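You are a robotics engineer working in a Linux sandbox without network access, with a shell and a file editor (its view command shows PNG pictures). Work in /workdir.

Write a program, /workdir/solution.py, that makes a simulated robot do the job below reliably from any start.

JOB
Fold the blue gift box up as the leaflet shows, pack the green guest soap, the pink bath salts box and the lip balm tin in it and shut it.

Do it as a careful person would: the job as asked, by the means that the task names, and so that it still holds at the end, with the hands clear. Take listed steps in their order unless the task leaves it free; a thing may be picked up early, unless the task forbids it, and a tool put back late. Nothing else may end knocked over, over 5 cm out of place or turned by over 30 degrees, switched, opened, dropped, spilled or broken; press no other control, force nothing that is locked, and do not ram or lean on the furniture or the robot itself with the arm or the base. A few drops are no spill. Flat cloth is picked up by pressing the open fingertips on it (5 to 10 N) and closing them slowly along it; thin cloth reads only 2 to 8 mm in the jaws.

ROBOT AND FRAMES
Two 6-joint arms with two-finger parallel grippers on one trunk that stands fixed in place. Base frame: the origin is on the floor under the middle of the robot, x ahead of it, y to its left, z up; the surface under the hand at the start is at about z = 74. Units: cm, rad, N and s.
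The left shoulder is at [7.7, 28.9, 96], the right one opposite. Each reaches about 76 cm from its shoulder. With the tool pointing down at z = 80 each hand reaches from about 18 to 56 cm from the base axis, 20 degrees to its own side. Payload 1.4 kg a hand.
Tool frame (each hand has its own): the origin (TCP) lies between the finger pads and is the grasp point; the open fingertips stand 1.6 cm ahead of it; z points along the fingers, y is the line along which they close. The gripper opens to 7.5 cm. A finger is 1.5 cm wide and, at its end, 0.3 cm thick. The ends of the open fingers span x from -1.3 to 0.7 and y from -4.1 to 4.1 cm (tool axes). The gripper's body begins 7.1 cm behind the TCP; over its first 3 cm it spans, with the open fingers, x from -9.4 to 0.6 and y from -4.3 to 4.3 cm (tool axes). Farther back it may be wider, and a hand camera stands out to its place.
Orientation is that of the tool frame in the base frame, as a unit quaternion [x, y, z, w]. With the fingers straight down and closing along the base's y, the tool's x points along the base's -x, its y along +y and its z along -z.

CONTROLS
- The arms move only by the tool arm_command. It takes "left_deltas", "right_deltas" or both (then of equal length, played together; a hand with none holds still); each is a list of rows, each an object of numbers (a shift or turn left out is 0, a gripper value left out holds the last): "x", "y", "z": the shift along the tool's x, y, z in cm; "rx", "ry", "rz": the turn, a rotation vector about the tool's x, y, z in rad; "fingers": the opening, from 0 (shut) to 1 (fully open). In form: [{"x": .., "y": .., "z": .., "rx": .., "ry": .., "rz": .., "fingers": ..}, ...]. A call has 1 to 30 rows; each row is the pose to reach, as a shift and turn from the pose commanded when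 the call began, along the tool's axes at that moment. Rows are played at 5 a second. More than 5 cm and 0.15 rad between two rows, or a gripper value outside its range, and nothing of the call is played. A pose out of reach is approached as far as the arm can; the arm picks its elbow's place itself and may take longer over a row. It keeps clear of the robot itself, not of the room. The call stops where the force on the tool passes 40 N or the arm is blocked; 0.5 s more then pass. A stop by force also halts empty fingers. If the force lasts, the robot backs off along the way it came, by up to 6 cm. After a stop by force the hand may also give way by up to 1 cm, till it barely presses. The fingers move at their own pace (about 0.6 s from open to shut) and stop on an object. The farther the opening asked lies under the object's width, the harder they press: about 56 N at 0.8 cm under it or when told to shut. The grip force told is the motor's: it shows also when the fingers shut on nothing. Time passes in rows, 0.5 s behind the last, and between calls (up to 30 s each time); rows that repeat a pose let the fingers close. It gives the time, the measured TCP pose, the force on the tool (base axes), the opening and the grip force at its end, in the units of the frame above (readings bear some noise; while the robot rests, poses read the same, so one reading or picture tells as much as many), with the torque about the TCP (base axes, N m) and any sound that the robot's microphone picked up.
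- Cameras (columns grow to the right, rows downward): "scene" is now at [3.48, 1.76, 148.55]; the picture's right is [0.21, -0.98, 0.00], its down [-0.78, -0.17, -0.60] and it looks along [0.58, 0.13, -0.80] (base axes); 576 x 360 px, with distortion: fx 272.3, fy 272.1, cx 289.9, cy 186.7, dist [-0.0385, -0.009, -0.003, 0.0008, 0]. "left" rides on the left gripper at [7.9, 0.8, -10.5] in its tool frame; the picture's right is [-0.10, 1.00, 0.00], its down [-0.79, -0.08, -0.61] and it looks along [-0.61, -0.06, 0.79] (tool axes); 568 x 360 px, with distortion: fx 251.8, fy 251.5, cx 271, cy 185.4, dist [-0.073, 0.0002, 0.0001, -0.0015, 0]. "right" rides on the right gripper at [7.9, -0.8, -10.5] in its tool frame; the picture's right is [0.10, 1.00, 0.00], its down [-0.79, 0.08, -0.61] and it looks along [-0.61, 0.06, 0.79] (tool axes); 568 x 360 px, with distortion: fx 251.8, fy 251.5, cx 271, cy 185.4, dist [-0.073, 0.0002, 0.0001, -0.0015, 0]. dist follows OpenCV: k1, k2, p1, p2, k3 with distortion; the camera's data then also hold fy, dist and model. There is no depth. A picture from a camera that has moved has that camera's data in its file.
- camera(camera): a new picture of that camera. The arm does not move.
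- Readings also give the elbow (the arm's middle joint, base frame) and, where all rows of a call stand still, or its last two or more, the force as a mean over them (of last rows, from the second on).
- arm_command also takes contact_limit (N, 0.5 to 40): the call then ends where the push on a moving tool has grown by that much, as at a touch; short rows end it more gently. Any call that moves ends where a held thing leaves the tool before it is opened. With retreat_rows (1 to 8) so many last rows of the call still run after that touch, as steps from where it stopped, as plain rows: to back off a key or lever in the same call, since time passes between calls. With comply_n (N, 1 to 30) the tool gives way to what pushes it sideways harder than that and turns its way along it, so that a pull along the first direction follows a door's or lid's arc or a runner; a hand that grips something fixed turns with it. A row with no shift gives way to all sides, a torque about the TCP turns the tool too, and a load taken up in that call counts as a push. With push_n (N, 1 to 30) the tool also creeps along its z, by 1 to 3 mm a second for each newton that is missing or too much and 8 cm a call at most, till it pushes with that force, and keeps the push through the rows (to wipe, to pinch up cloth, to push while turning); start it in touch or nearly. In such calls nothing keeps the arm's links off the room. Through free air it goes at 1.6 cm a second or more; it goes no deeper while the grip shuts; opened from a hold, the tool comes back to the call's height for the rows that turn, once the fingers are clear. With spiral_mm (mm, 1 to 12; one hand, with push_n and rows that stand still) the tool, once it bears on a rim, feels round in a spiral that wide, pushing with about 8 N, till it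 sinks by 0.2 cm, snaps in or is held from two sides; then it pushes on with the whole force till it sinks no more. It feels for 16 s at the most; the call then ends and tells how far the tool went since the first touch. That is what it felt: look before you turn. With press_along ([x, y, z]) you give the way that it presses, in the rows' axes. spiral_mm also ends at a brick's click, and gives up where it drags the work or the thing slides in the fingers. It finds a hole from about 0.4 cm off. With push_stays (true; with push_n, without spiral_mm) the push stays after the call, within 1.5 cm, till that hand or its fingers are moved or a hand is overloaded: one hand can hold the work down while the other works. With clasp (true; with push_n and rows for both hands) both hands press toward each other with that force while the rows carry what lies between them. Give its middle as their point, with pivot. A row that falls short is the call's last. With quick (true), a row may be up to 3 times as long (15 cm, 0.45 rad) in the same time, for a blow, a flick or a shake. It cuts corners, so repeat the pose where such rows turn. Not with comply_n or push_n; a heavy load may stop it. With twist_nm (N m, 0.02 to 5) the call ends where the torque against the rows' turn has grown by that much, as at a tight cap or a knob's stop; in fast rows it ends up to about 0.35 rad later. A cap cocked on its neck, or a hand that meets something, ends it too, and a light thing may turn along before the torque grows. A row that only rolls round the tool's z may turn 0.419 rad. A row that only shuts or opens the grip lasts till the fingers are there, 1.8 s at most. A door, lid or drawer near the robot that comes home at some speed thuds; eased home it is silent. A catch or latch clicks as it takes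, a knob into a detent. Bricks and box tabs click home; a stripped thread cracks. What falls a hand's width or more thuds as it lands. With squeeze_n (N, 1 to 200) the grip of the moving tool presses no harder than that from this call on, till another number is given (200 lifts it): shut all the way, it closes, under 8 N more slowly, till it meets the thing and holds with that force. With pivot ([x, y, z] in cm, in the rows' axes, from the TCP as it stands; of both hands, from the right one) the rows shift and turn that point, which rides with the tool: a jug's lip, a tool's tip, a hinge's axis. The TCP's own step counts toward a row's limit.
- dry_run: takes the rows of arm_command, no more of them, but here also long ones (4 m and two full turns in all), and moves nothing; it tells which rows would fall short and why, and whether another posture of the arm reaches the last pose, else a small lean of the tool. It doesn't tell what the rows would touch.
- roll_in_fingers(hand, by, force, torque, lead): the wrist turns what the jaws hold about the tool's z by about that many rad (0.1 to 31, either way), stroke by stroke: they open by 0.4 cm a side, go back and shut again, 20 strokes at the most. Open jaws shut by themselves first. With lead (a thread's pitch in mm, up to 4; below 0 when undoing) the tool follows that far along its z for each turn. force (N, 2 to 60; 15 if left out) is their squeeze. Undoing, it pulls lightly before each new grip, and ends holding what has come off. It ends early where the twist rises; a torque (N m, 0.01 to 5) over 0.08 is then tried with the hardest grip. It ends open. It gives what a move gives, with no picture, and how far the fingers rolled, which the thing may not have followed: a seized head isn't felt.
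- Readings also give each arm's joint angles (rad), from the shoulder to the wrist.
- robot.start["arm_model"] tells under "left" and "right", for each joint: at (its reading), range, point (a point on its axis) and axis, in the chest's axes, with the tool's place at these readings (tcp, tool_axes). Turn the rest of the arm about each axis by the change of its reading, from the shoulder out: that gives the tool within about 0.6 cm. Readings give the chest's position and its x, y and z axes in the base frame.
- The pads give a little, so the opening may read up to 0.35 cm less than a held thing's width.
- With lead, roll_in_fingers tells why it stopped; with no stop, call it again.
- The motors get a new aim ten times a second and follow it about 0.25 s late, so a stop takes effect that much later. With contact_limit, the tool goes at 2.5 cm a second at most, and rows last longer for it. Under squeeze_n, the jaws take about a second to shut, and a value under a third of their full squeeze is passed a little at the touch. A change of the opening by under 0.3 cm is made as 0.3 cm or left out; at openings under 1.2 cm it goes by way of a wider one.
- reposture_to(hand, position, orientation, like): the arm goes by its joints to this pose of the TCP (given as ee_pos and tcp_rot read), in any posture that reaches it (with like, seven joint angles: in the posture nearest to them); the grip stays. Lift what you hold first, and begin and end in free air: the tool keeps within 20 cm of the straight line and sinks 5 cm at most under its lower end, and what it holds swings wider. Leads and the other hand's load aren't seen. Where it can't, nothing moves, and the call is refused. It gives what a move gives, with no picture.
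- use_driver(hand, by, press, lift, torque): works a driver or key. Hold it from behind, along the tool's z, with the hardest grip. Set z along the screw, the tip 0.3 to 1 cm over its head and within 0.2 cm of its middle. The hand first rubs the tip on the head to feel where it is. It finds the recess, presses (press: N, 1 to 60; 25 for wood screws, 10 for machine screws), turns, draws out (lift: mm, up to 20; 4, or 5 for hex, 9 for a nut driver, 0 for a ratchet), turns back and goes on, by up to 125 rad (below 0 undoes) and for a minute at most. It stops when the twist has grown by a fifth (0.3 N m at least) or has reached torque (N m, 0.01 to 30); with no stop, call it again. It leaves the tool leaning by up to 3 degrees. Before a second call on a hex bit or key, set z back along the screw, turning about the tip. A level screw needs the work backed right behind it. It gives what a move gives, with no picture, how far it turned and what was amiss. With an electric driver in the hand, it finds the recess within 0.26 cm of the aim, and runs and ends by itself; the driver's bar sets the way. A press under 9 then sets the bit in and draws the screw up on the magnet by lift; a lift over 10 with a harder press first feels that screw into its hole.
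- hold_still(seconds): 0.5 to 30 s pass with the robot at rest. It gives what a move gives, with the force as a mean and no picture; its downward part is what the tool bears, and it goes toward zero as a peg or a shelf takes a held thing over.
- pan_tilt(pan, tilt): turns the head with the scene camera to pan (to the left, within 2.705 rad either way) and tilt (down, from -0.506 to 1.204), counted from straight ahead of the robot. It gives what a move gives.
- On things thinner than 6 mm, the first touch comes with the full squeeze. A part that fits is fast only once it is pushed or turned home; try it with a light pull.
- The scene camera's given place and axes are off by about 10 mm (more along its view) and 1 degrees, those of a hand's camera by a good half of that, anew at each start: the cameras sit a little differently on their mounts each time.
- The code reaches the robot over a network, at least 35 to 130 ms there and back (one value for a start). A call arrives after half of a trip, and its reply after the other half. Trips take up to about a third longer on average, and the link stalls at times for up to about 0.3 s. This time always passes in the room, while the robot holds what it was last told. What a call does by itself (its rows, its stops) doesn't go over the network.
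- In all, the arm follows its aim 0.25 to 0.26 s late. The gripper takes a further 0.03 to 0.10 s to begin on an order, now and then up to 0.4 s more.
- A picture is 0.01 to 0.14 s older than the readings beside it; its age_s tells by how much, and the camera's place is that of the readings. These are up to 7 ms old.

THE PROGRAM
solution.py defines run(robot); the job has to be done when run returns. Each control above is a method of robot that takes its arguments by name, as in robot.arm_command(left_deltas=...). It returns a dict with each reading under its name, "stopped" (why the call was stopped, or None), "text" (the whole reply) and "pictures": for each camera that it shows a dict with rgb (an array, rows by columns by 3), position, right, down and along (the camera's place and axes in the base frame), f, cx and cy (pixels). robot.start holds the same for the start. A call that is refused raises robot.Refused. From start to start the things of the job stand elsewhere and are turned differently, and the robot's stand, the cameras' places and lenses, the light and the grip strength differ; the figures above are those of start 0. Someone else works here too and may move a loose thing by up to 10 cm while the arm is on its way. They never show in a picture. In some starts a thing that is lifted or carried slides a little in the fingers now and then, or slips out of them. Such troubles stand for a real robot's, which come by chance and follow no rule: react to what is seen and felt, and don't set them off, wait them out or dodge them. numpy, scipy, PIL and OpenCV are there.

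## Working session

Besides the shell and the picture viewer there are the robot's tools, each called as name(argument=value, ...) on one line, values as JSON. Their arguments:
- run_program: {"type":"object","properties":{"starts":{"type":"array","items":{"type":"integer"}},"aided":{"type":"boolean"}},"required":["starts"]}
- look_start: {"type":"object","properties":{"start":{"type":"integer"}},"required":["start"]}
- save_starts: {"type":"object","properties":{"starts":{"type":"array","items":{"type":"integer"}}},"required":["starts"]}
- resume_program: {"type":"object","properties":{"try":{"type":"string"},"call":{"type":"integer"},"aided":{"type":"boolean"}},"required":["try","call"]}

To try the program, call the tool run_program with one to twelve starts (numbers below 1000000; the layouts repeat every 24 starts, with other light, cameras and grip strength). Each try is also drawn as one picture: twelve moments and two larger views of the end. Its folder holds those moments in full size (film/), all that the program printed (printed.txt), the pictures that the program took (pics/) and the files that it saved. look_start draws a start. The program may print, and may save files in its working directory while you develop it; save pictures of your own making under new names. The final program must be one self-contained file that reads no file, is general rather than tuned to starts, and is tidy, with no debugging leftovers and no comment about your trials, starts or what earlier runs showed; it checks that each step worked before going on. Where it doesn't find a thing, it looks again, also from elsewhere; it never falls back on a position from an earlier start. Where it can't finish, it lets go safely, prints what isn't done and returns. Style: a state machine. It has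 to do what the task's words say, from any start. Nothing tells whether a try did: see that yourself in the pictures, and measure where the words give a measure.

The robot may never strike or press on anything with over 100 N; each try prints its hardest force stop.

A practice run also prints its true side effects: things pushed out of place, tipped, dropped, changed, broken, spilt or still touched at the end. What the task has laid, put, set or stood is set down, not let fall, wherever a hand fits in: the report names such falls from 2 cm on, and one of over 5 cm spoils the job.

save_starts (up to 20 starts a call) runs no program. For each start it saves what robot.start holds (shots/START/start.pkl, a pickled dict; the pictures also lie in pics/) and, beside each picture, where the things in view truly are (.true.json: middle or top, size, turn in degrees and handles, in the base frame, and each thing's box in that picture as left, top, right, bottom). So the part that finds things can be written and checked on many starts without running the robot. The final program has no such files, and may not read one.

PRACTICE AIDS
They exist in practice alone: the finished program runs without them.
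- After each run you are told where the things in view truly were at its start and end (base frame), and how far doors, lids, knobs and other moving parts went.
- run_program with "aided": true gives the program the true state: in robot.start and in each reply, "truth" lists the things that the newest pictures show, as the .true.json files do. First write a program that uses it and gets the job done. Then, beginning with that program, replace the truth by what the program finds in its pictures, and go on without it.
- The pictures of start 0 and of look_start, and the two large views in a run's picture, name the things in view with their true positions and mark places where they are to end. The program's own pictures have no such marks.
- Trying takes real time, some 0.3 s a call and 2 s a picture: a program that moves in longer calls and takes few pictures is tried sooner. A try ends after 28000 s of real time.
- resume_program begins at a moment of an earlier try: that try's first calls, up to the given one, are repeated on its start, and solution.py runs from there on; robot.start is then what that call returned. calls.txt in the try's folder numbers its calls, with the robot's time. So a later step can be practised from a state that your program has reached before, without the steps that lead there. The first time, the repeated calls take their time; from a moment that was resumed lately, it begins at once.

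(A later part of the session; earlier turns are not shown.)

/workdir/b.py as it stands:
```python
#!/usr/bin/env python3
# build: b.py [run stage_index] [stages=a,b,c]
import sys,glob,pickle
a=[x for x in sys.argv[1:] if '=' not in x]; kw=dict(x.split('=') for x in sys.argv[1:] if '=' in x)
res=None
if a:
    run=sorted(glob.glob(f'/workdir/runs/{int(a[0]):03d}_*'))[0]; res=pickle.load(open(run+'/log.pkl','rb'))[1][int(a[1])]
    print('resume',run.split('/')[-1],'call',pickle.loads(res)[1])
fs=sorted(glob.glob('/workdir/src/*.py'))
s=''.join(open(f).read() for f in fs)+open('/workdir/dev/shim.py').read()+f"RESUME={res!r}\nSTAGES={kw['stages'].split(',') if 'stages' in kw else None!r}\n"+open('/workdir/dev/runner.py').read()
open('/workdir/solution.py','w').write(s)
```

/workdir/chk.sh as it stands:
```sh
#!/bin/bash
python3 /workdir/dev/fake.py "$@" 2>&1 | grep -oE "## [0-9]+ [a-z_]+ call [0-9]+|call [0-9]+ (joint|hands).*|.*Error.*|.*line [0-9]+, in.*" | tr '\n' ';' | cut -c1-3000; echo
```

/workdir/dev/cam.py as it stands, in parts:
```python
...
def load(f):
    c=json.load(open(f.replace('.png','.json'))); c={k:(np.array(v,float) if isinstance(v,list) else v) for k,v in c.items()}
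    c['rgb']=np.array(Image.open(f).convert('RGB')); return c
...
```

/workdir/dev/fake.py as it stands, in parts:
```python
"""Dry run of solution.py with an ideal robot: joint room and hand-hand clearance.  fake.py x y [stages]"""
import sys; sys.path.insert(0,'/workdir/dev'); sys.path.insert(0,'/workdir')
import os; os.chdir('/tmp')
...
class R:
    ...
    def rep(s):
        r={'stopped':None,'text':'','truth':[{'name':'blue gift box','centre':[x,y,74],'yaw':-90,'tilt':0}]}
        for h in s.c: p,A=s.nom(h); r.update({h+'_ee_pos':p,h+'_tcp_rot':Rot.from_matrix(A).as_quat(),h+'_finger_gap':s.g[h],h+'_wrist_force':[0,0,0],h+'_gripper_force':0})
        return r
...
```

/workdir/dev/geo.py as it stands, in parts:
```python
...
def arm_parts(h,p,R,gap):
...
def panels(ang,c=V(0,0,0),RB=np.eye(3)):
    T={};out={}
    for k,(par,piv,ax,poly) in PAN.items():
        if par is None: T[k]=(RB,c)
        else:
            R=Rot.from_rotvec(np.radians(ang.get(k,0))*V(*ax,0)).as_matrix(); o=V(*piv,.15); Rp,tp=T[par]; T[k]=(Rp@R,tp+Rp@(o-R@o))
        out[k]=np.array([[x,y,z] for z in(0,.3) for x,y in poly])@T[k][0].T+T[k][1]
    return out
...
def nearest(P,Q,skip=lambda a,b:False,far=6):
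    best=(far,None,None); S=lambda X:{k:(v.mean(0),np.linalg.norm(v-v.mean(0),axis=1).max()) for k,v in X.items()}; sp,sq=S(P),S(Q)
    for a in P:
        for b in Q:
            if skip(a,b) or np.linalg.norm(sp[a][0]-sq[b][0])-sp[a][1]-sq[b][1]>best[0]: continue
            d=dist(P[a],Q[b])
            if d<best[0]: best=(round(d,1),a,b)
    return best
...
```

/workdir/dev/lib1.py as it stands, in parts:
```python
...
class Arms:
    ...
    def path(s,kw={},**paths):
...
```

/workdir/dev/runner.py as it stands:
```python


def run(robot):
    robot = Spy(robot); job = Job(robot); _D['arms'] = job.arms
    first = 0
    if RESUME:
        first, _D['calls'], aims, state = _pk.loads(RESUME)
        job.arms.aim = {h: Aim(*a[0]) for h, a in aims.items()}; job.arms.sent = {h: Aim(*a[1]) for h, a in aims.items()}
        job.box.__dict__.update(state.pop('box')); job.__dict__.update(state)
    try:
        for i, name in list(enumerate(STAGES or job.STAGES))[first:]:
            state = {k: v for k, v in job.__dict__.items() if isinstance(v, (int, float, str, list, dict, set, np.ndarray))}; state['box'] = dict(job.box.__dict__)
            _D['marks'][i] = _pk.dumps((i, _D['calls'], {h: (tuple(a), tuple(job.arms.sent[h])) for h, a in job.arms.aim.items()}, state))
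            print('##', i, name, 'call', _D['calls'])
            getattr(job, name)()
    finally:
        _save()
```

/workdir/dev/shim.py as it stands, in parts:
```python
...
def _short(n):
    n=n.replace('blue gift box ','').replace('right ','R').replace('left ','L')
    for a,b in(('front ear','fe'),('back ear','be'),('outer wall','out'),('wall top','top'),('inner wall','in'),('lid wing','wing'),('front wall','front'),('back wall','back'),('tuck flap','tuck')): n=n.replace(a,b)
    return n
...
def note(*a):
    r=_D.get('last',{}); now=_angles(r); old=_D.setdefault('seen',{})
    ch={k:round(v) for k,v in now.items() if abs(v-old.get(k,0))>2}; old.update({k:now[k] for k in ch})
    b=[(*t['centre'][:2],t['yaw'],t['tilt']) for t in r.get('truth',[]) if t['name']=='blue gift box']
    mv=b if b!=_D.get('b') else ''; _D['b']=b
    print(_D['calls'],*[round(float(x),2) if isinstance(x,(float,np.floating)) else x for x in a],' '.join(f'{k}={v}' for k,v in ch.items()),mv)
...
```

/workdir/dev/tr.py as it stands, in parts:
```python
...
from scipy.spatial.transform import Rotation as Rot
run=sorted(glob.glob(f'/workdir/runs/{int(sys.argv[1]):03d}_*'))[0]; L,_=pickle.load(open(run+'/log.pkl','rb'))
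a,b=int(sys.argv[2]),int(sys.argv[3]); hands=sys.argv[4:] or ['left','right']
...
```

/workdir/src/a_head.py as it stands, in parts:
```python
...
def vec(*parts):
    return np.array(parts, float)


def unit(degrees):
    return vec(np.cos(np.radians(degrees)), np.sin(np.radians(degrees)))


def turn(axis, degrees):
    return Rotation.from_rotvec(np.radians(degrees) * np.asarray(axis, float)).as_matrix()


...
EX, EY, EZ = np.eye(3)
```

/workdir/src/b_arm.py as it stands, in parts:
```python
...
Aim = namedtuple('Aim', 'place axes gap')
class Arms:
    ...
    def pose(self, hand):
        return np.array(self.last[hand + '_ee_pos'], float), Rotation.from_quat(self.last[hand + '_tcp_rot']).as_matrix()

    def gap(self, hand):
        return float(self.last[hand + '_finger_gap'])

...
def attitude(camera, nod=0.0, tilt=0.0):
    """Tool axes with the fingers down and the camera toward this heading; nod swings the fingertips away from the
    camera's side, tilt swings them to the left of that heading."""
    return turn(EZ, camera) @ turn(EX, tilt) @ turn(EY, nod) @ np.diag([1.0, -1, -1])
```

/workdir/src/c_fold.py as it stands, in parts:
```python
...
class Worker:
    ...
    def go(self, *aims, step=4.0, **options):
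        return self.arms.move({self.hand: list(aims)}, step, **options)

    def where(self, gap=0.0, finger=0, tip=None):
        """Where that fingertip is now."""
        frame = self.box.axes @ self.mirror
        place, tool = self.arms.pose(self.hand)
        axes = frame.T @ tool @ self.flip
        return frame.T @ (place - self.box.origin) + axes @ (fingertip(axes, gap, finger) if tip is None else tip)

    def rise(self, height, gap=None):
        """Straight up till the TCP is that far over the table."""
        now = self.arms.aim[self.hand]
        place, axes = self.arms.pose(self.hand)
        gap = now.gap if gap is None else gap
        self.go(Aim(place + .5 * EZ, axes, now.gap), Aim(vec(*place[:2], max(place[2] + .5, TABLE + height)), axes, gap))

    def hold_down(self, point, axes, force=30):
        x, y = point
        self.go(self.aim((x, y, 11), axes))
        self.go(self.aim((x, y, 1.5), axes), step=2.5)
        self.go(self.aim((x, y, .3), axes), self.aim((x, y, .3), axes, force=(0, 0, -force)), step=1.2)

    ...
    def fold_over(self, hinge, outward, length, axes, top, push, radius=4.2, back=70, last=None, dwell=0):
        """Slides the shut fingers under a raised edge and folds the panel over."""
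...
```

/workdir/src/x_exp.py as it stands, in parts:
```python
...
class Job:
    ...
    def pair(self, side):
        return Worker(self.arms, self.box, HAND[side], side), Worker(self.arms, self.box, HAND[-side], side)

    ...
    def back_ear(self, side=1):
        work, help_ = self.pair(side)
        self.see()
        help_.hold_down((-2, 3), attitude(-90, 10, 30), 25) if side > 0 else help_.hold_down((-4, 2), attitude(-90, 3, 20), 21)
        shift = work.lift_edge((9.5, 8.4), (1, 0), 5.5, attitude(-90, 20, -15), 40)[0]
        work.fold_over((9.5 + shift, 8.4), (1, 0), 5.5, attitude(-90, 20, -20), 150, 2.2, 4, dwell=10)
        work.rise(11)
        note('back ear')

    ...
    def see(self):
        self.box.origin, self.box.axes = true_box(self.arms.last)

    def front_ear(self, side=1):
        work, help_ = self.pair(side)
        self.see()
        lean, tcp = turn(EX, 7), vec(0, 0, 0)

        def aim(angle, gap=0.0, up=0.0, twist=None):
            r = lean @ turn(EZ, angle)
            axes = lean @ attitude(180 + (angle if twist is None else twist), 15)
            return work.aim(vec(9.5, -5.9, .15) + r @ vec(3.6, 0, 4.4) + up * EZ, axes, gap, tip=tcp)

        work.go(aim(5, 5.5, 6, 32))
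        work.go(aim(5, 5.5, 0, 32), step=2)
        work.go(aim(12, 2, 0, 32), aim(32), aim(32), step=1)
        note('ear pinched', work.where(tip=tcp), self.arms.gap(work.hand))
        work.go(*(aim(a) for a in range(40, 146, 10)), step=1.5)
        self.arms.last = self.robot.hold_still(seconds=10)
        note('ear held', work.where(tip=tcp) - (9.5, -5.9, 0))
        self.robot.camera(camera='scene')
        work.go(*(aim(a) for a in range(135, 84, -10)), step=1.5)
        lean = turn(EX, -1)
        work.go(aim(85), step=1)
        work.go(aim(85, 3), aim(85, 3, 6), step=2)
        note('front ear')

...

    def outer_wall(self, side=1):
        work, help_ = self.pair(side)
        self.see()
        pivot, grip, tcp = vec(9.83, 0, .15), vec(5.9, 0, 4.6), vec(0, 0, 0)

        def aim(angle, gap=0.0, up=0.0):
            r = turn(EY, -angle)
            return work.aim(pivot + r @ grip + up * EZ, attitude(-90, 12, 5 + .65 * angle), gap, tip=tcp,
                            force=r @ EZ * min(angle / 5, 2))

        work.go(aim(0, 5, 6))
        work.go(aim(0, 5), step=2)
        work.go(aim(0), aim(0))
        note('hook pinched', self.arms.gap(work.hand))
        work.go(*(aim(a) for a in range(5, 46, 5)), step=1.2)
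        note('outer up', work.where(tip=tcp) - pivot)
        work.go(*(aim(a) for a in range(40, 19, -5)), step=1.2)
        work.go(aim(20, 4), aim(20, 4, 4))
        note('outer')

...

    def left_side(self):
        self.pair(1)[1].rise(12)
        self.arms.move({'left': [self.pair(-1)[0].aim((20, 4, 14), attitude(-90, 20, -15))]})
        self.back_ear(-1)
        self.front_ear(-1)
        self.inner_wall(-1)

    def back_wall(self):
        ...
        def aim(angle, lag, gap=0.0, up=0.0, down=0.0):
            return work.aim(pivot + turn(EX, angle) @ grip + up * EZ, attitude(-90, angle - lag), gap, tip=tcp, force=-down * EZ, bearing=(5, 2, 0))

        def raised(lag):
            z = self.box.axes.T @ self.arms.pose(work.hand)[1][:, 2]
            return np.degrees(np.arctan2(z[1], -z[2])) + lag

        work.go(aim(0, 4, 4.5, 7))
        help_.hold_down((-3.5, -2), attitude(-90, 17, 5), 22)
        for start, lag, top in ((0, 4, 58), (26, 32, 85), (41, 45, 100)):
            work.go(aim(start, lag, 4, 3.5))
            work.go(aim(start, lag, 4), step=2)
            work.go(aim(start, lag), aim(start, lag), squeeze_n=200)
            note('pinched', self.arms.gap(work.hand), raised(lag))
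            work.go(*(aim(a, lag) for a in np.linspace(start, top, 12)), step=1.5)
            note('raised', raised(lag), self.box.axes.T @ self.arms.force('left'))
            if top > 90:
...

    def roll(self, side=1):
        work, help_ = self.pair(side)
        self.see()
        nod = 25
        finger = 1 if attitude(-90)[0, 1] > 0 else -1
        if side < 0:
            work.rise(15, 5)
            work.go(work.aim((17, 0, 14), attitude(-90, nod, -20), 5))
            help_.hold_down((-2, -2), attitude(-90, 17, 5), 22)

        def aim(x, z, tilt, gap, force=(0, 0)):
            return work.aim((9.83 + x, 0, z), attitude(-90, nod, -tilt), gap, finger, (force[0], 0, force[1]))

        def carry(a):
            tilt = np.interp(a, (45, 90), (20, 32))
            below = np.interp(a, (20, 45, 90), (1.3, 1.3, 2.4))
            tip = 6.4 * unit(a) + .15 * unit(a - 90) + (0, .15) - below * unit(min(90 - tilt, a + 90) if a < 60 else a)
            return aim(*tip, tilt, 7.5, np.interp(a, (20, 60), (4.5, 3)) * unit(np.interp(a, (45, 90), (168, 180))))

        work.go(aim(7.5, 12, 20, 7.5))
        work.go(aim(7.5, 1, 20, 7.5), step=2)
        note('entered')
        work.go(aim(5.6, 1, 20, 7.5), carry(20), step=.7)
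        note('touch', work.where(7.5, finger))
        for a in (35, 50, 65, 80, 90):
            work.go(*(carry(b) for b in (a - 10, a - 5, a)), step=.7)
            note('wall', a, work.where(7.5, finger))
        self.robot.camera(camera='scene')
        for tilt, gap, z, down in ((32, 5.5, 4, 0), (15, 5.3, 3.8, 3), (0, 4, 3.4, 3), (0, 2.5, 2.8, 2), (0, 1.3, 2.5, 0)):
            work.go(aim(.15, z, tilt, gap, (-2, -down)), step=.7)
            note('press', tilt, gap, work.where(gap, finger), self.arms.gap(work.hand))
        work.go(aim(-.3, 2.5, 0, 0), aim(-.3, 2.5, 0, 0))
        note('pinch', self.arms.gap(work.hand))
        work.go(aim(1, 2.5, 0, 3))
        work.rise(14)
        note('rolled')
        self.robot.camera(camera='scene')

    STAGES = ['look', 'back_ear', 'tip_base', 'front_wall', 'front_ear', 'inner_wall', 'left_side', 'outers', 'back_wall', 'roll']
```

```bash
cd /workdir; python3 dev/tr.py 44 146 153 right; python3 - <<'E'
import pickle
L,_=pickle.load(open('/workdir/runs/044_start9/log.pkl','rb'))
for n,name,aim,r in L:
    for k in r:
        if 'leant' in k: print(n,k,r[k])
E
./m.py 44 3 1.3 scene crop=150,60,450,300; python3 -c "
from PIL import Image
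print(Image.open('/workdir/runs/044_start9/film.png').size)"; ls runs/044_start9/film
```

```text
146 r [ 1.87 -1.33  0.05] g0.0 F[ 2. -1. 23.]  (39.6, 13.0, -88.0, 0) {'back': 87.1, 'Rout': 8.8}
147 r [ 1.89 -1.26  0.05] g0.0 F[ 1. -0. 21.]  (39.3, 13.1, -86.0, 0) 
148 r [ 0.47 -0.94 12.61] g0.0 F[-0.  0.  0.]  (39.3, 13.1, -86.0, 0) 
150 r [12.48  0.67 13.12] g7.49 F[-1.  1.  0.]  (39.3, 13.1, -87.0, 0) 
151 r [12.13  0.94  2.58] g7.49 F[-0. -1.  3.]  (39.3, 13.1, -87.0, 0) {'Rin': 7.0, 'Rout': -0.0, 'Rtop': 136.0}
152 r [8.74 1.53 3.87] g7.49 F[ 4. -3.  3.]  (39.3, 13.1, -87.0, 0) {'Rbe': 98.6, 'Rfe': 98.2, 'Rin': 7.9, 'Rout': 4.6, 'Rtop': 150.3}
153 r [7.31 1.67 5.71] g7.49 F[0. 0. 0.]  (39.3, 13.1, -87.0, 0) {'Rbe': 93.2, 'Rfe': 92.9, 'Rin': 6.3, 'Rout': 10.0, 'Rtop': 140.0}
107 the left forearm leant on something, up to 6 N 
108 the left forearm leant on something, up to 5 N 
148 the right forearm leant on something, up to 7 N 
3 (1170, 312)
(1280, 1000)
00_290s.png
01_307s.png
02_307s.png
03_324s.png
04_348s.png
05_371s.png
06_371s.png
07_390s.png
08_402s.png
09_412s.png
10_412s.png
11_412s.png
```

View /tmp/m.png

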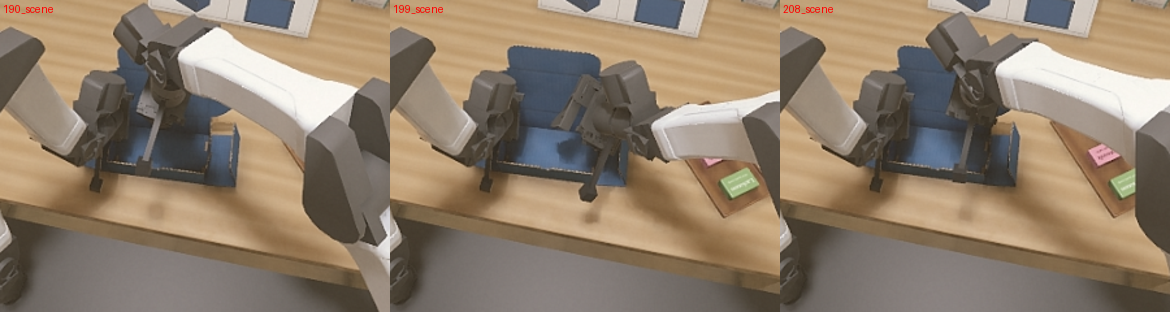

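```bash
cd /workdir; cat > dev/near.py <<'E'
#!/usr/bin/env python3
# near.py run calls... : nearest arm-arm and arm-box distances at the end of these calls
import sys,glob,pickle; sys.path.insert(0,'/workdir/dev')
import numpy as np, geo
from scipy.spatial.transform import Rotation as Rot
run=sorted(glob.glob(f'/workdir/runs/{int(sys.argv[1]):03d}_*'))[0]; L,_=pickle.load(open(run+'/log.pkl','rb'))
calls=list(map(int,sys.argv[2:])); ang={}
def short(n):
    n=n.replace('blue gift box ','').replace('right ','R').replace('left ','L')
    for a,b in(('front ear','fe'),('back ear','be'),('outer wall','out'),('wall top','top'),('inner wall','in'),('lid wing','wing'),('front wall','front'),('back wall','back'),('tuck flap','tuck')): n=n.replace(a,b)
    return n
for n,name,aim,r in L:
    for t in r.get('truth',[]):
        if t['name']=='blue gift box': c=np.array([*t['centre'][:2],74.]); RB=geo.Rz(t['yaw'])
        if 'now' in t: ang[short(t['name'])]=t['now']
    if n not in calls: continue
    A={h:geo.arm_parts(h,np.array(r[h+'_ee_pos']),Rot.from_quat(r[h+'_tcp_rot']).as_matrix(),r[h+'_finger_gap']) for h in('left','right')}
    P=geo.panels(ang,c,RB)
    print(n,'arms',geo.nearest(A['left'],A['right']),*[(h,geo.nearest({k:v for k,v in A[h].items() if k[:3] not in('tip','fin')},P)) for h in A])
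E
python3 dev/near.py 44 106 107 108 146 147 148 150; cat dev/kin.py
```

```text
106 arms (6, None, None) ('left', (2.1, 'root1', 'Lin')) ('right', (1.0, 'root-1', 'Rbe'))
107 arms (1.2, 'j6', 'j6') ('left', (2.1, 'root1', 'Lin')) ('right', (1.0, 'root-1', 'Rbe'))
108 arms (6, None, None) ('left', (2.1, 'root-1', 'Lin')) ('right', (1.0, 'root-1', 'Rbe'))
146 arms (2.1, 'body', 'j6') ('left', (0.3, 'body', 'Lin')) ('right', (1.3, 'body', 'lid'))
147 arms (1.9, 'j6', 'j6') ('left', (0.1, 'body', 'Lin')) ('right', (1.2, 'body', 'lid'))
148 arms (2.8, 'j6', 'body') ('left', (0.1, 'body', 'Lin')) ('right', (2.1, 'body', 'tuck'))
150 arms (6, None, None) ('left', (0.1, 'body', 'Lin')) ('right', (4.5, 'root1', 'tuck'))
import numpy as np, pickle
from scipy.spatial.transform import Rotation as Rot
def rodr(a,t):
    K=np.array([[0,-a[2],a[1]],[a[2],0,-a[0]],[-a[1],a[0],0]])
    return np.eye(3)+np.sin(t)*K+(1-np.cos(t))*K@K
class Kin:
    def __init__(s,m,chest=(0,0,96.)):
        k=[0,1,3,4,5,6]
        s.at=np.array(m['at'])[k]; s.rng=np.array(m['range'])[k]
        s.pt=np.array(m['point'])[k]+chest; s.ax=np.array(m['axis'])[k]; s.ax/=np.linalg.norm(s.ax,axis=1)[:,None]
        s.tcp=np.array(m['tcp'])+chest; s.R=Rot.from_matrix(np.array(m['tool_axes']).T).as_matrix()
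    def fk(s,q,full=False):
        R=np.eye(3); t=np.zeros(3); P=[];A=[]
        for i in range(6):
            P.append(R@s.pt[i]+t); A.append(R@s.ax[i])
            Ri=rodr(s.ax[i],q[i]-s.at[i]); t=t+R@(s.pt[i]-Ri@s.pt[i]); R=R@Ri
        if full: return R@s.tcp+t,R@s.R,np.array(P),np.array(A)
        return R@s.tcp+t,R@s.R
if __name__=='__main__':
    np.set_printoptions(precision=3,suppress=True)
    for n in (0,6):
      st=pickle.load(open(f'shots/{n}/start.pkl','rb'))
      for h in('left','right'):
        K=Kin(st['arm_model'][h])
        p,R,P,A=K.fk(np.array([0,0,np.pi/2,0,np.pi/2,0]),True)
        print(h,p,R,P,A,sep='\n')
```

```bash
cd /workdir; python3 - <<'E'
s=open('src/x_exp.py').read()
i=s.index("    def outer_wall(self"); j=s.index("    def left_side")
s=s[:i]+s[j:]
s=s.replace("help_.hold_down((-3.5, -2), attitude(-90, 17, 5), 22)","help_.hold_down((-4, -2), attitude(-90, 15, 12), 20)")
i=s.index("    def roll(self"); j=s.index("        def aim(x, z, tilt")
s=s[:i]+'''    def clamp(self):
        work, help_ = self.pair(1)
        self.see()
        help_.go(Aim(*self.arms.pose('left'), 0))
        help_.go(Aim(*self.arms.pose('left'), 4))
        note('left off')
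        help_.rise(15)
        help_.go(help_.aim((-17, 0, 14), attitude(-90, 25, 10), 5))
        grip, tcp = vec(9.5, 2, 4.4), vec(0, 0, 0)
        axes = attitude(-90, 40)
        work.go(work.aim(grip + 8 * EZ, axes, 5, tip=tcp))
        work.go(work.aim(grip, axes, 5, tip=tcp), step=2)
        work.go(work.aim(grip, axes, 0, tip=tcp))
        work.go(work.aim(grip, axes, 0, tip=tcp, force=-18 * EZ, bearing=(5, 1, 0)), step=1)
        note('clamped', self.arms.gap('right'))

    def roll_left(self):
        self.roll(-1)

    def roll(self, side=1):
        work, help_ = self.pair(side)
        self.see()
        nod = 22
        finger = 1 if attitude(-90)[0, 1] > 0 else -1
        pivot, grip, tcp = vec(9.83, -.7, .15), vec(5.9, 0, 4.6), vec(0, 0, 0)

        def hook(angle, gap=0.0, up=0.0):
            r = turn(EY, -angle)
            return work.aim(pivot + r @ grip + up * EZ, attitude(-90, nod, 6 + .3 * angle), gap, tip=tcp,
                            force=r @ EZ * min(angle / 5, 2))

        work.go(hook(0, 5, 8))
        work.go(hook(0, 5), step=2)
        work.go(hook(0), hook(0))
        note('hook pinched', self.arms.gap(work.hand))
        work.go(*(hook(a) for a in range(5, 46, 5)), step=1.2)
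        note('outer up', work.where(tip=tcp) - pivot)
        work.go(*(hook(a) for a in range(40, 19, -5)), step=1.2)
        work.go(hook(20, 5))
        note('outer')

'''+s[j:]
s=s.replace("        work.go(aim(7.5, 12, 20, 7.5))\n        work.go(aim(7.5, 1, 20, 7.5), step=2)","        work.go(aim(7.5, 4, 15, 6), aim(7.5, 1, 20, 7), step=2)").replace("aim(5.6, 1, 20, 7.5)","aim(5.6, 1, 20, 7)").replace("work.aim((9.83 + x, 0, z)","work.aim((9.83 + x, -.5, z)")
s=s.replace("'left_side', 'outers', 'back_wall', 'roll']","'left_side', 'back_wall', 'roll', 'clamp', 'roll_left']").replace("attitude(-90, 20, -20), 150, 2.2","attitude(-90, 20, -20), 157, 2.2")
open('src/x_exp.py','w').write(s)
E
./b.py 40 7;  ./chk.sh 40 12.7 | cut -c200-
```

```text
resume 040_start9 call 103
de call 65;## 7 back_wall call 105;## 8 roll call 133;## 9 clamp call 156;## 10 roll_left call 164;
```

resume_program(try="040_start9", call=103, aided=true)

```text
start 9: the program ran to its end; ended at 436 s after 82 calls; force stops 0; side effects: gift box front is still touched; gift box right front ear is still touched; picture: runs/045_start9/film.png
truly, at the start (base frame, cm): blue gift box middle [39.8, 12.2, 74.1], turned -88.0 degrees; green guest soap middle [39.4, -25.8, 75.4], turned 126.0 degrees; blue gift box inside top [40.2, 12.2, 74.3], turned -88.0 degrees; pink bath salts box middle [45.7, -21.2, 75.4], turned 126.0 degrees; lip balm tin middle [51.9, -16.6, 75.3], turned 126.0 degrees; blue gift box front wall middle [30.8, 11.8, 74.1], turned to 0.0 degrees (shut 90.0, open 0.0); blue gift box right inner wall middle [40.6, -7.7, 74.1], turned to 0.0 degrees (shut 90.0, open 0.0); wooden gift tray middle [45.7, -21.2, 74.5], turned 126.0 degrees; blue gift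 box right front ear middle [31.4, -0.3, 74.1], turned to -0.0 degrees (shut 90.0, open 0.0); blue gift box left front ear middle [30.4, 23.9, 74.1], turned to -0.0 degrees (shut 90.0, open 0.0); blue gift box right wall top middle [40.5, -4.3, 74.1], turned to 0.0 degrees (shut 90.0, open 0.0); blue gift box right outer wall middle [40.3, -0.8, 74.1], turned to -0.0 degrees (shut 90.0, open 0.0); blue gift box left outer wall middle [39.2, 25.2, 74.1], turned to -0.0 degrees (shut 90.0, open 0.0); blue gift box back wall middle [48.8, 12.6, 74.1], turned to -0.0 degrees (shut 90.0, open 0.0); blue gift box left wall top middle [39.1, 28.7, 74.1], turned to 0.0 degrees (shut 90.0, open 0.0); blue gift box right back ear middle [49.2, 0.5, 74.1], turned to 0.0 degrees (shut 90.0, open 0.0)
truly, at the end (base frame, cm): blue gift box middle [36.3, 16.8, 74.5], turned -28.0 degrees; blue gift box inside top [36.5, 17.1, 74.6], turned -28.0 degrees; pink bath salts box middle [45.7, -21.2, 75.4], turned 126.0 degrees; lip balm tin middle [51.9, -16.6, 75.3], turned 126.0 degrees; blue gift box right front ear middle [44.1, 6.5, 78.1], turned to 27.0 degrees (shut 90.0, open 0.0); blue gift box right inner wall middle [49.2, 10.0, 79.5], turned to 30.1 degrees (shut 90.0, open 0.0); blue gift box right outer wall middle [47.7, 10.8, 75.4], turned to 9.8 degrees (shut 90.0, open 0.0); blue gift box right wall top middle [50.5, 9.3, 76.4], turned to 75.0 degrees (shut 90.0, open 0.0); blue gift box front wall middle [33.1, 10.9, 77.5], turned to 75.5 degrees (shut 90.0, open 0.0); blue gift box left front ear middle [25.6, 17.7, 77.7], turned to 83.9 degrees (shut 90.0, open 0.0); blue gift box left inner wall middle [22.9, 23.8, 78.4], turned to 6.7 degrees (shut 90.0, open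 0.0); blue gift box left back ear middle [31.0, 27.2, 78.1], turned to 91.2 degrees (shut 90.0, open 0.0); blue gift box right back ear middle [48.2, 18.2, 78.7], turned to 77.1 degrees (shut 90.0, open 0.0); blue gift box left outer wall middle [24.8, 22.8, 74.5], turned to 7.5 degrees (shut 90.0, open 0.0); blue gift box left wall top middle [22.1, 24.2, 75.1], turned to 94.2 degrees (shut 90.0, open 0.0); blue gift box left lid wing middle [33.6, 35.9, 81.3], turned to -0.1 degrees (shut 90.0, open 0.0)
truly, parts that move: blue gift box front wall turns from 90 (shut) to 0 (open) degrees: 0 at the start, 0 to 84.1 on the way, 75.5 at the end; blue gift box right inner wall turns from 90 (shut) to 0 (open) degrees: 0 at the start, -1.6 to 80.8 on the way, 30.1 at the end; blue gift box right front ear turns from 90 (shut) to 0 (open) degrees: -0 at the start, -0 to 96.5 on the way, 27 at the end; blue gift box left front ear turns from 90 (shut) to 0 (open) degrees: -0 at the start, -0 to 86.9 on the way, 83.9 at the end; blue gift box right wall top turns from 90 (shut) to 0 (open) degrees: 0 at the start, 0 to 96.1 on the way, 75 at the end; blue gift box right outer wall turns from 90 (shut) to 0 (open) degrees: -0 at the start, -0 to 90.4 on the way, 9.8 at the end; blue gift box left outer wall turns from 90 (shut) to 0 (open) degrees: -0 at the start, -0 to 22.7 on the way, 7.5 at the end; blue gift box back wall turns from 90 (shut) to 0 (open) degrees: -0 at the start, -0 to 92.3 on the way, 36.8 at the end
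Rbe=102 
140 wall 35 [14.54 -0.44  2.8 ] Rout=39 Rbe=86 
141 wall 50 [12.7  -0.3   4.25] Rout=61 Rfe=84 
142 wall 65 [11.07 -0.25  4.8 ] Rout=79 Rfe=87 Rbe=88 
143 wall 80 [10.17 -0.3   4.86] Rout=90 Rfe=95 
144 wall 90 [10.05 -0.27  4.68]  
146 press 32 5.5 [ 9.85 -0.54  4.24] 5.47  [(39.1, 13.4, -89.0, 0)]
147 press 15 5.3 [ 9.78 -0.58  3.79] 5.47 Rtop=87 Rin=16 
148 press 0 4 [ 9.91 -0.59  3.76] 3.92 Rtop=90 Rin=39 
149 press 0 2.5 [ 9.92 -0.51  3.55] 2.56 Rtop=94 Rin=56 Rfe=93 
150 press 0 1.3 [ 9.73 -0.49  3.57] 1.62 Rtop=87 Rin=77 Rfe=90 
151 pinch 1.51 Rtop=84 Rin=81 
153 rolled Rtop=92 Rin=39 
## 9 clamp call 154
156 left off Lbe=91 Rin=32 Rtop=70 Rfe=83 back=45 Rout=50 Rbe=85 [(39.0, 13.3, -89.0, 4)]
162   STOP stopped in row 13 (right hand): the arm was blocked; the commanded pose is now the measured one
162 clamped 0.36 Rfe=28 Rin=30 Rout=11 Rtop=75 front=74 Rbe=77 back=37 [(36.5, 17.2, -28.0, 2)]
## 10 roll_left call 162
164   !! left hand out of reach, approached as fa row 5 (row 5: the arm would meet the robot's body; short by 0.9 cm and 0.0 rad)
165   !! left hand out of reach, approached as fa row 1 (row 1: the arm would meet the robot's body; short by 0.8 cm and 0.0 rad)
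165 hook pinched 0.22 Ltop=90 [(36.3, 17.0, -28.0, 2)]
166   !! left hand out of reach, approached as fa row 7 (row 7: the arm would meet the other arm; short by 0.4 cm and 0.017 rad)
166 outer up [ 4.2  -0.05  7.32] Lin=4 Ltop=84 Lout=22 [(36.5, 16.8, -29.0, 2)]
167   !! left hand out of reach, approached as fa row 1 (row 1: the arm would meet the other arm; short by 1.2 cm and 0.017 rad)
168 outer Lin=7 Lout=7 Ltop=108 
169   !! left hand out of reach, approached as fa row 7 (row 7: the arm would meet the robot's body; short by 1.6 cm and 0.052 rad)
169 entered Lout=4 Ltop=104 
170   !! left hand out of reach, approached as fa row 1 (row 1: the arm would meet the robot's body; short by 0.9 cm and 0.0 rad)
170 touch [15.3  -0.2   3.49] Ltop=101 [(36.4, 16.8, -29.0, 2)]
171 wall 35 [11.16 -0.65  3.95] Lfe=87 Lout=10 Ltop=132 [(36.4, 16.8, -28.0, 2)]
172 wall 50 [10.01 -0.62  5.34] Lfe=84 Lout=8 Ltop=100 
173 wall 65 [ 8.87 -0.73  5.93] Ltop=94 
174 wall 80 [ 7.99 -0.76  5.88]  
175 wall 90 [ 7.54 -0.76  5.58]  
177 press 32 5.5 [ 8.34 -0.62  4.99] 5.47  
178 press 15 5.3 [ 8.84 -0.82  4.02] 5.47  
179 press 0 4 [ 8.1  -0.74  3.43] 4.0  [(36.3, 16.8, -28.0, 2)]
180 press 0 2.5 [ 8.23 -0.65  2.94] 2.48  
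181 press 0 1.3 [ 7.91 -0.54  2.94] 1.3  
182 pinch 0.0  
184 rolled
```

```bash
cd /workdir; sed -n 1,22p runs/045_start9/printed.txt; python3 - <<'E'
import pickle
L,_=pickle.load(open('/workdir/runs/045_start9/log.pkl','rb'))
for n,name,aim,r in L:
    if n in(150,151,152): print(n,r['right_finger_gap'],r['right_gripper_force'],r['right_wrist_force'],[k for k in r if 'sound' in k or 'hear' in k])
E
ls runs/045_start9/pics; ./m.py 45 2 1.8 scene 1 2 crop=170,110,450,300
```

```text
## 7 back_wall call 103
112 pinched 0.22 -0.13 Lbe=92 front=84 Rfe=81 Lin=7 Ltop=94 Rin=4 Rtop=94 Rbe=86 [(40.0, 12.7, -90.0, 0)]
113 raised 56.45 [-0.6  1.8 -3.1] Lfe=84 back=56 [(39.6, 12.9, -87.0, 0)]
116 let go back=27 [(39.6, 12.9, -88.0, 0)]
119 pinched 0.22 25.94  [(39.7, 12.9, -88.0, 0)]
120 raised 84.2 [-0.8  3.9 -2.8] Lbe=89 back=85 [(39.5, 13.0, -87.0, 0)]
123 let go back=43 [(39.6, 12.9, -88.0, 0)]
126 pinched 0.22 40.77 back=40 [(39.7, 12.8, -89.0, 0)]
127 raised 100.18 [-1.4  2.1  1.2] back=92 [(39.6, 12.9, -88.0, 1)]
128 back 94.28 back=88 [(39.5, 12.9, -87.0, 0)]
129 pressed 92.53 [-1.  -4.1 21.1]  [(39.3, 13.0, -86.0, 0)]
130 held  
## 8 roll call 131
134 hook pinched 0.22  [(39.3, 13.0, -87.0, 0)]
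135 outer up [ 3.   -0.45  8.28] Rin=-2 Rtop=74 Rout=42 [(39.2, 13.1, -87.0, 0)]
137 outer Rin=2 Rtop=81 Rout=17 [(39.2, 13.1, -88.0, 0)]
138 entered  
139 touch [15.58 -0.53  1.14] Rbe=102 
140 wall 35 [14.54 -0.44  2.8 ] Rout=39 Rbe=86 
141 wall 50 [12.7  -0.3   4.25] Rout=61 Rfe=84 
142 wall 65 [11.07 -0.25  4.8 ] Rout=79 Rfe=87 Rbe=88 
143 wall 80 [10.17 -0.3   4.86] Rout=90 Rfe=95 
150 1.62 26.4 [-2.5, -2.8, 3.6] []
151 1.51 57.6 [-0.3, -2.3, 2.9] []
152 3.02 0.0 [-0.7, -1.6, 0.8] []
172_scene.json
172_scene.png
187_scene.json
187_scene.png
196_scene.json
196_scene.png
219_scene.json
219_scene.png
228_scene.json
228_scene.png
2 (1008, 342)
```

View /tmp/m.png

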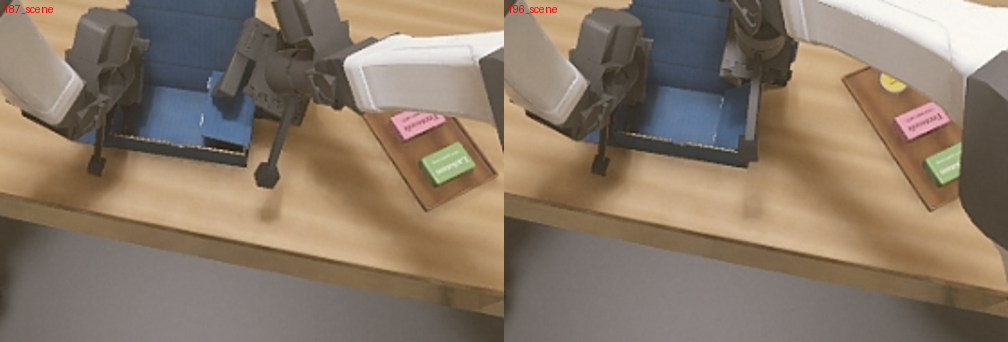

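```bash
cd /workdir; python3 - <<'E'
s=open('src/x_exp.py').read()
s=s.replace("((32, 5.5, 4, 0), (15, 5.3, 3.8, 3), (0, 4, 3.4, 3), (0, 2.5, 2.8, 2), (0, 1.3, 2.5, 0))","((32, 5.5, 4, 1), (15, 5.3, 3.6, 4), (0, 4, 2.8, 5), (0, 3, 1.1, 4))")
s=s.replace("aim(-.3, 2.5, 0, 0), aim(-.3, 2.5, 0, 0)","aim(.1, 1.1, 0, 0, (0, -2)), aim(.1, 1.1, 0, 0, (0, -2))").replace("work.go(aim(1, 2.5, 0, 3))","work.go(aim(1, 1.5, 0, 3))")
s=s.replace("        note('rolled')\n","        note('rolled')\n        if self.gap > 1.2: raise Failed\n").replace("        note('pinch', self.arms.gap(work.hand))","        self.gap = self.arms.gap(work.hand); note('pinch', self.gap, work.where(self.gap, finger))")
open('src/x_exp.py','w').write(s)
E
./b.py 45 8
```

```text
resume 045_start9 call 131
```

resume_program(try="045_start9", call=131, aided=true)

```text
start 9: the program crashed; ended at 434 s after 51 calls; force stops 0; side effects: gift box right side is still touched; gift box right inner is still touched; gift box left side is still touched; gift box left roll is still touched; gift box left inner is still touched; gift box lid is still touched; picture: runs/046_start9/film.png
truly, at the start (base frame, cm): blue gift box middle [39.8, 12.2, 74.1], turned -88.0 degrees; green guest soap middle [39.4, -25.8, 75.4], turned 126.0 degrees; blue gift box inside top [40.2, 12.2, 74.3], turned -88.0 degrees; pink bath salts box middle [45.7, -21.2, 75.4], turned 126.0 degrees; lip balm tin middle [51.9, -16.6, 75.3], turned 126.0 degrees; blue gift box front wall middle [30.8, 11.8, 74.1], turned to 0.0 degrees (shut 90.0, open 0.0); blue gift box right inner wall middle [40.6, -7.7, 74.1], turned to 0.0 degrees (shut 90.0, open 0.0); wooden gift tray middle [45.7, -21.2, 74.5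], turned 126.0 degrees; blue gift box right front ear middle [31.4, -0.3, 74.1], turned to -0.0 degrees (shut 90.0, open 0.0); blue gift box left front ear middle [30.4, 23.9, 74.1], turned to -0.0 degrees (shut 90.0, open 0.0); blue gift box right wall top middle [40.5, -4.3, 74.1], turned to 0.0 degrees (shut 90.0, open 0.0); blue gift box right outer wall middle [40.3, -0.8, 74.1], turned to -0.0 degrees (shut 90.0, open 0.0); blue gift box left outer wall middle [39.2, 25.2, 74.1], turned to -0.0 degrees (shut 90.0, open 0.0); blue gift box back wall middle [48.8, 12.6, 74.1], turned to -0.0 degrees (shut 90.0, open 0.0); blue gift box left wall top middle [39.1, 28.7, 74.1], turned to 0.0 degrees (shut 90.0, open 0.0); blue gift box right back ear middle [49.2, 0.5, 74.1], turned to 0.0 degrees (shut 90.0, open 0.0)
truly, at the end (base frame, cm): blue gift box middle [38.5, 16.3, 77.2], turned -89.0 degrees; blue gift box inside top [38.9, 16.3, 77.3], turned -89.0 degrees; pink bath salts box middle [45.7, -21.2, 75.4], turned 126.0 degrees; lip balm tin middle [51.9, -16.6, 75.3], turned 126.0 degrees; blue gift box left inner wall middle [38.5, 23.0, 85.8], turned to 119.2 degrees (shut 90.0, open 0.0); blue gift box right outer wall middle [38.8, 6.0, 77.4], turned to 90.4 degrees (shut 90.0, open 0.0); blue gift box right inner wall middle [38.8, 6.7, 77.5], turned to 86.2 degrees (shut 90.0, open 0.0); blue gift box right back ear middle [42.0, 6.5, 77.2], turned to 89.9 degrees (shut 90.0, open 0.0); blue gift box right wall top middle [38.9, 5.5, 80.4], turned to 94.3 degrees (shut 90.0, open 0.0); blue gift box left wall top middle [38.5, 25.8, 86.6], turned to -6.5 degrees (shut 90.0, open 0.0); blue gift box left outer wall middle [38.4, 25.7, 83.1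], turned to 73.4 degrees (shut 90.0, open 0.0); blue gift box left front ear middle [35.0, 24.5, 83.0], turned to 87.8 degrees (shut 90.0, open 0.0); blue gift box right front ear middle [35.4, 6.2, 77.5], turned to 90.0 degrees (shut 90.0, open 0.0); blue gift box left back ear middle [41.6, 24.5, 82.6], turned to 94.3 degrees (shut 90.0, open 0.0); blue gift box right lid wing middle [45.1, 2.5, 85.4], turned to -0.5 degrees (shut 90.0, open 0.0); blue gift box left lid wing middle [44.6, 23.6, 91.7], turned to -1.4 degrees (shut 90.0, open 0.0)
truly, parts that move: blue gift box front wall turns from 90 (shut) to 0 (open) degrees: 0 at the start, 0 to 87.9 on the way, 87.9 at the end; blue gift box right inner wall turns from 90 (shut) to 0 (open) degrees: 0 at the start, -1.4 to 107.8 on the way, 86.2 at the end; blue gift box right front ear turns from 90 (shut) to 0 (open) degrees: -0 at the start, -0 to 97.5 on the way, 90 at the end; blue gift box left front ear turns from 90 (shut) to 0 (open) degrees: -0 at the start, -0 to 105.3 on the way, 87.8 at the end; blue gift box right wall top turns from 90 (shut) to 0 (open) degrees: 0 at the start, 0 to 96.7 on the way, 94.3 at the end; blue gift box right outer wall turns from 90 (shut) to 0 (open) degrees: -0 at the start, -0 to 90.4 on the way, 90.4 at the end; blue gift box left outer wall turns from 90 (shut) to 0 (open) degrees: -0 at the start, -0.2 to 84.1 on the way, 73.4 at the end; blue gift box back wall turns from 90 (shut) to 0 (open) degrees: -0 at the start, -0 to 92.3 on the way, 91.2 at the end
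## 8 roll call 131
134 hook pinched 0.22 Rin=2 Lbe=88 Rtop=94 Rfe=81 Lin=7 Lfe=84 Rbe=86 Ltop=94 [(39.3, 13.0, -87.0, 0)]
135 outer up [ 3.07 -0.44  8.24] Rin=-1 Rtop=75 Rout=41 [(39.2, 13.1, -88.0, 0)]
137 outer Rin=2 Rtop=83 Rout=16 
138 entered  
139 touch [15.6  -0.57  1.16] Rbe=102 
140 wall 35 [14.75 -0.49  2.75] Rout=36 Rbe=86 
141 wall 50 [12.68 -0.24  4.32] Rout=61 Rfe=84 
142 wall 65 [11.18 -0.23  4.75] Rout=78 Rfe=87 Rbe=88 
143 wall 80 [10.17 -0.24  4.77] Rout=89 Rfe=96 
144 wall 90 [10.06 -0.23  4.7 ] Rtop=81 
146 press 32 5.5 [ 9.93 -0.61  3.95] 5.47 Lbe=91 Rfe=91 [(39.1, 13.3, -89.0, 0)]
147 press 15 5.3 [ 9.87 -0.66  3.46] 5.47 Rtop=89 Rin=18 
148 press 0 4 [10.01 -0.66  2.74] 3.89 Rin=47 Rtop=93 [(39.1, 13.4, -89.0, 0)]
149 press 0 3 [10.04 -0.58  1.3 ] 2.84 Rin=62 Rtop=97 
150 pinch 0.86 [10.19 -0.36  1.49] Rin=108 Rtop=72 
151   !! heard click, click
152 rolled Rtop=86 back=88 Rin=94 
## 9 clamp call 153
155 left off  [(39.1, 13.3, -88.0, 0)]
161 clamped 0.86 front=88 [(39.3, 13.7, -90.0, 0)]
## 10 roll_left call 161
164 hook pinched 0.22 Ltop=90 
165 outer up [ 2.41 -0.15  8.07] Lin=0 Ltop=72 Lout=44 
167 outer Lin=4 Ltop=78 Lout=17 
168 entered  
169 touch [15.05 -0.67  1.36] Lout=22 Lfe=105 Lbe=94 
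170 wall 35 [14.37 -0.63  2.7 ] Lout=36 Lfe=85 [(39.3, 13.6, -90.0, 0)]
171 wall 50 [13.31 -0.63  3.82] Lout=50 
172 wall 65 [11.51 -0.5   4.57] Lout=68 Lfe=87 
173 wall 80 [10.54 -0.5   4.57] Lout=79 
174 wall 90 [10.35 -0.5   4.51] Ltop=76 
176 press 32 5.5 [11.25 -0.45  4.16] 6.7 Lin=19 Rtop=88 Ltop=88 Lout=59 [(39.3, 13.5, -90.0, 0)]
177 press 15 5.3 [10.88 -0.52  4.06] 5.87 Lin=113 Ltop=4 Lout=71 Lbe=97 
178 press 0 4 [ 9.48 -0.53  4.18] 5.83 Ltop=1 Lout=83 Lbe=122 
179 press 0 3 [ 9.1  -0.61  3.8 ] 5.83 Lin=116 
180 pinch 5.69 [10.54 -0.39  3.79] Lin=119 Ltop=-4 
182 rolled Rin=86 Rtop=94 Ltop=-6 Lout=73 Lbe=94 back=91 [(38.5, 16.3, -89.0, 17)]
Traceback (most recent call last):
  File "solution.py", line 552, in run
    getattr(job, name)()
    ~~~~~~~~~~~~~~~~~~^^
  File "solution.py", line 453, in roll_left
    self.roll(-1)
    ~~~~~~~~~^^^^
  File "solution.py", line 502, in roll
    if self.gap > 1.2: raise Failed
                       ^^^^^^^^^^^^
<run_path>.Failed
```

```bash
cd /workdir; python3 dev/tr.py 46 171 176 left; python3 dev/tr.py 46 142 144 right; python3 dev/tr.py 46 160 174 right | cut -c1-60 | sed -n '1,2p;13,15p'; python3 dev/near.py 46 173 174; ./m.py 46 2 2 scene 0 2 crop=170,90,430,280
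```

```text
171 l [-10.01  -0.13   5.39] g7.31 F[-3. -1.  0.] (0.4, 'fin1', 'Ltop') (39.3, 13.6, -90.0, 0) {'Lout': 50.1}
172 l [-8.33 -0.04  6.39] g7.31 F[-2. -2. -0.] (0.3, 'fin1', 'Ltop') (39.3, 13.6, -90.0, 0) {'Lout': 68.3, 'Lfe': 87.3}
173 l [-7.48 -0.05  6.59] g7.31 F[-2.  0.  2.] (0.4, 'fin1', 'Lout') (39.3, 13.6, -90.0, 0) {'Lout': 78.9, 'Lfe': 88.4}
174 l [-7.36 -0.05  6.64] g7.34 F[-4. -1.  5.] (0.4, 'fin1', 'Lout') (39.3, 13.6, -90.0, 0) {'Ltop': 76.2, 'Lout': 80.0}
176 l [-9.14 -0.    5.68] g6.7 F[-5. -2.  4.] (0.0, 'fin1', 'Ltop') (39.3, 13.5, -90.0, 0) {'Lin': 19.0, 'Ltop': 87.5, 'Lout': 59.2, 'Lfe': 86.2}
142 r [8.   0.55 6.6 ] g7.34 F[ 1.  1. -1.]  (39.2, 13.1, -88.0, 0) {'Rout': 77.9, 'Rfe': 87.0, 'Rbe': 88.3}
143 r [7.13 0.52 6.84] g7.34 F[ 3. -0.  0.]  (39.2, 13.1, -88.0, 0) {'Rtop': 81.3, 'Rout': 89.4, 'Rfe': 95.6, 'Rbe': 89.5}
144 r [7.07 0.57 6.85] g7.34 F[ 5. -1.  4.] (0.5, 'root1', 'tuck') (39.2, 13.1, -88.0, 0) {'Rout': 90.4, 'Rfe': 97.5}
160 r [10.13  2.91  3.1 ] g0.86 F[ 1. -1.  1.] (0.0, 'fin1',
161 r [10.47  2.32  2.56] g0.86 F[-2.  1. 18.] (0.0, 'fin1',
172 r [10.51  2.49  2.61] g0.86 F[-0.  1. 19.] (0.0, 'fin1',
173 r [10.53  2.49  2.61] g0.86 F[-2.  1. 18.] (0.0, 'fin1',
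174 r [10.53  2.49  2.61] g0.86 F[-1.  1. 18.] (0.0, 'fin1',
173 arms (6, None, None) ('left', (1.1, 'root-1', 'tuck')) ('right', (0.4, 'root1', 'Rtop'))
174 arms (6, None, None) ('left', (1.2, 'root-1', 'tuck')) ('right', (0.4, 'root1', 'Rtop'))
2 (1040, 380)
```

View /tmp/m.png

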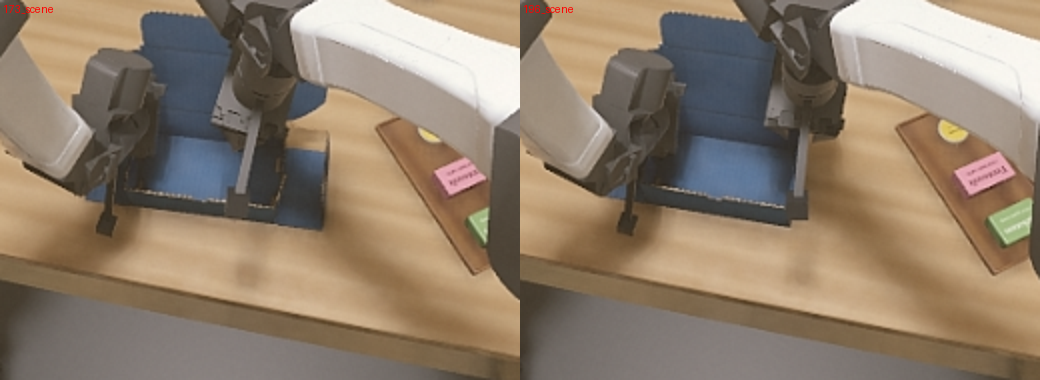

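```bash
cd /workdir; python3 - <<'E'
s=open('src/x_exp.py').read()
i=s.index("        work.go(hook(20, 5))"); j=s.index("        work.go(aim(.1, 1.1, 0, 0, (0, -2))")
s=s[:i]+'''        work.go(hook(20, 5), hook(20, 5, 6))
        note('outer')
        work.go(work.aim((19, -.5, 11), attitude(-90, nod, -35)))
        work.fold_over((9.83, -.5), (1, 0), 6.5, attitude(-90, nod, -35), 95, 4, 4.8, back=40, dwell=5)
        note('creased')

        def aim(x, z, tilt, gap, force=(0, 0)):
            return work.aim((9.83 + x, -.5, z), attitude(-90, nod, -tilt), gap, finger, (force[0], 0, force[1]))

        def carry(a, off=0.0, back=0.0, push=0.0, gap=5.5):
            tilt = np.interp(a, (55, 90), (50, 38))
            tip = 4.4 * unit(a) + (.15 + off) * unit(a - 90) + (0, .15) + back * unit(90 - tilt)
            return aim(*tip, tilt, gap, push * unit(a + 90))

        work.go(carry(42, 1.3, 5, gap=0), carry(42, 1.3, 5))
        work.go(carry(42, 1.3), step=1.2)
        note('entered', work.where(5.5, finger))
        for a in (60, 75, 90):
            work.go(*(carry(b, push=np.interp(b, (45, 90), (2, 5))) for b in (a - 10, a - 5, a)), step=.7)
            note('wall', a, work.where(5.5, finger))
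        self.robot.camera(camera='scene')
        for tilt, gap, z, down in ((23, 5.5, 4.3, 2), (12, 4.9, 3.7, 4), (0, 4, 2.8, 5), (0, 3, 1.1, 4)):
            work.go(aim(.15, z, tilt, gap, (-3, -down)), step=.7)
            note('press', tilt, gap, work.where(gap, finger), self.arms.gap(work.hand))
'''+s[j:]
s=s.replace("6 + .3 * angle","6 + .35 * angle")
open('src/x_exp.py','w').write(s)
E
./b.py 46 10
```

```text
resume 046_start9 call 161
```

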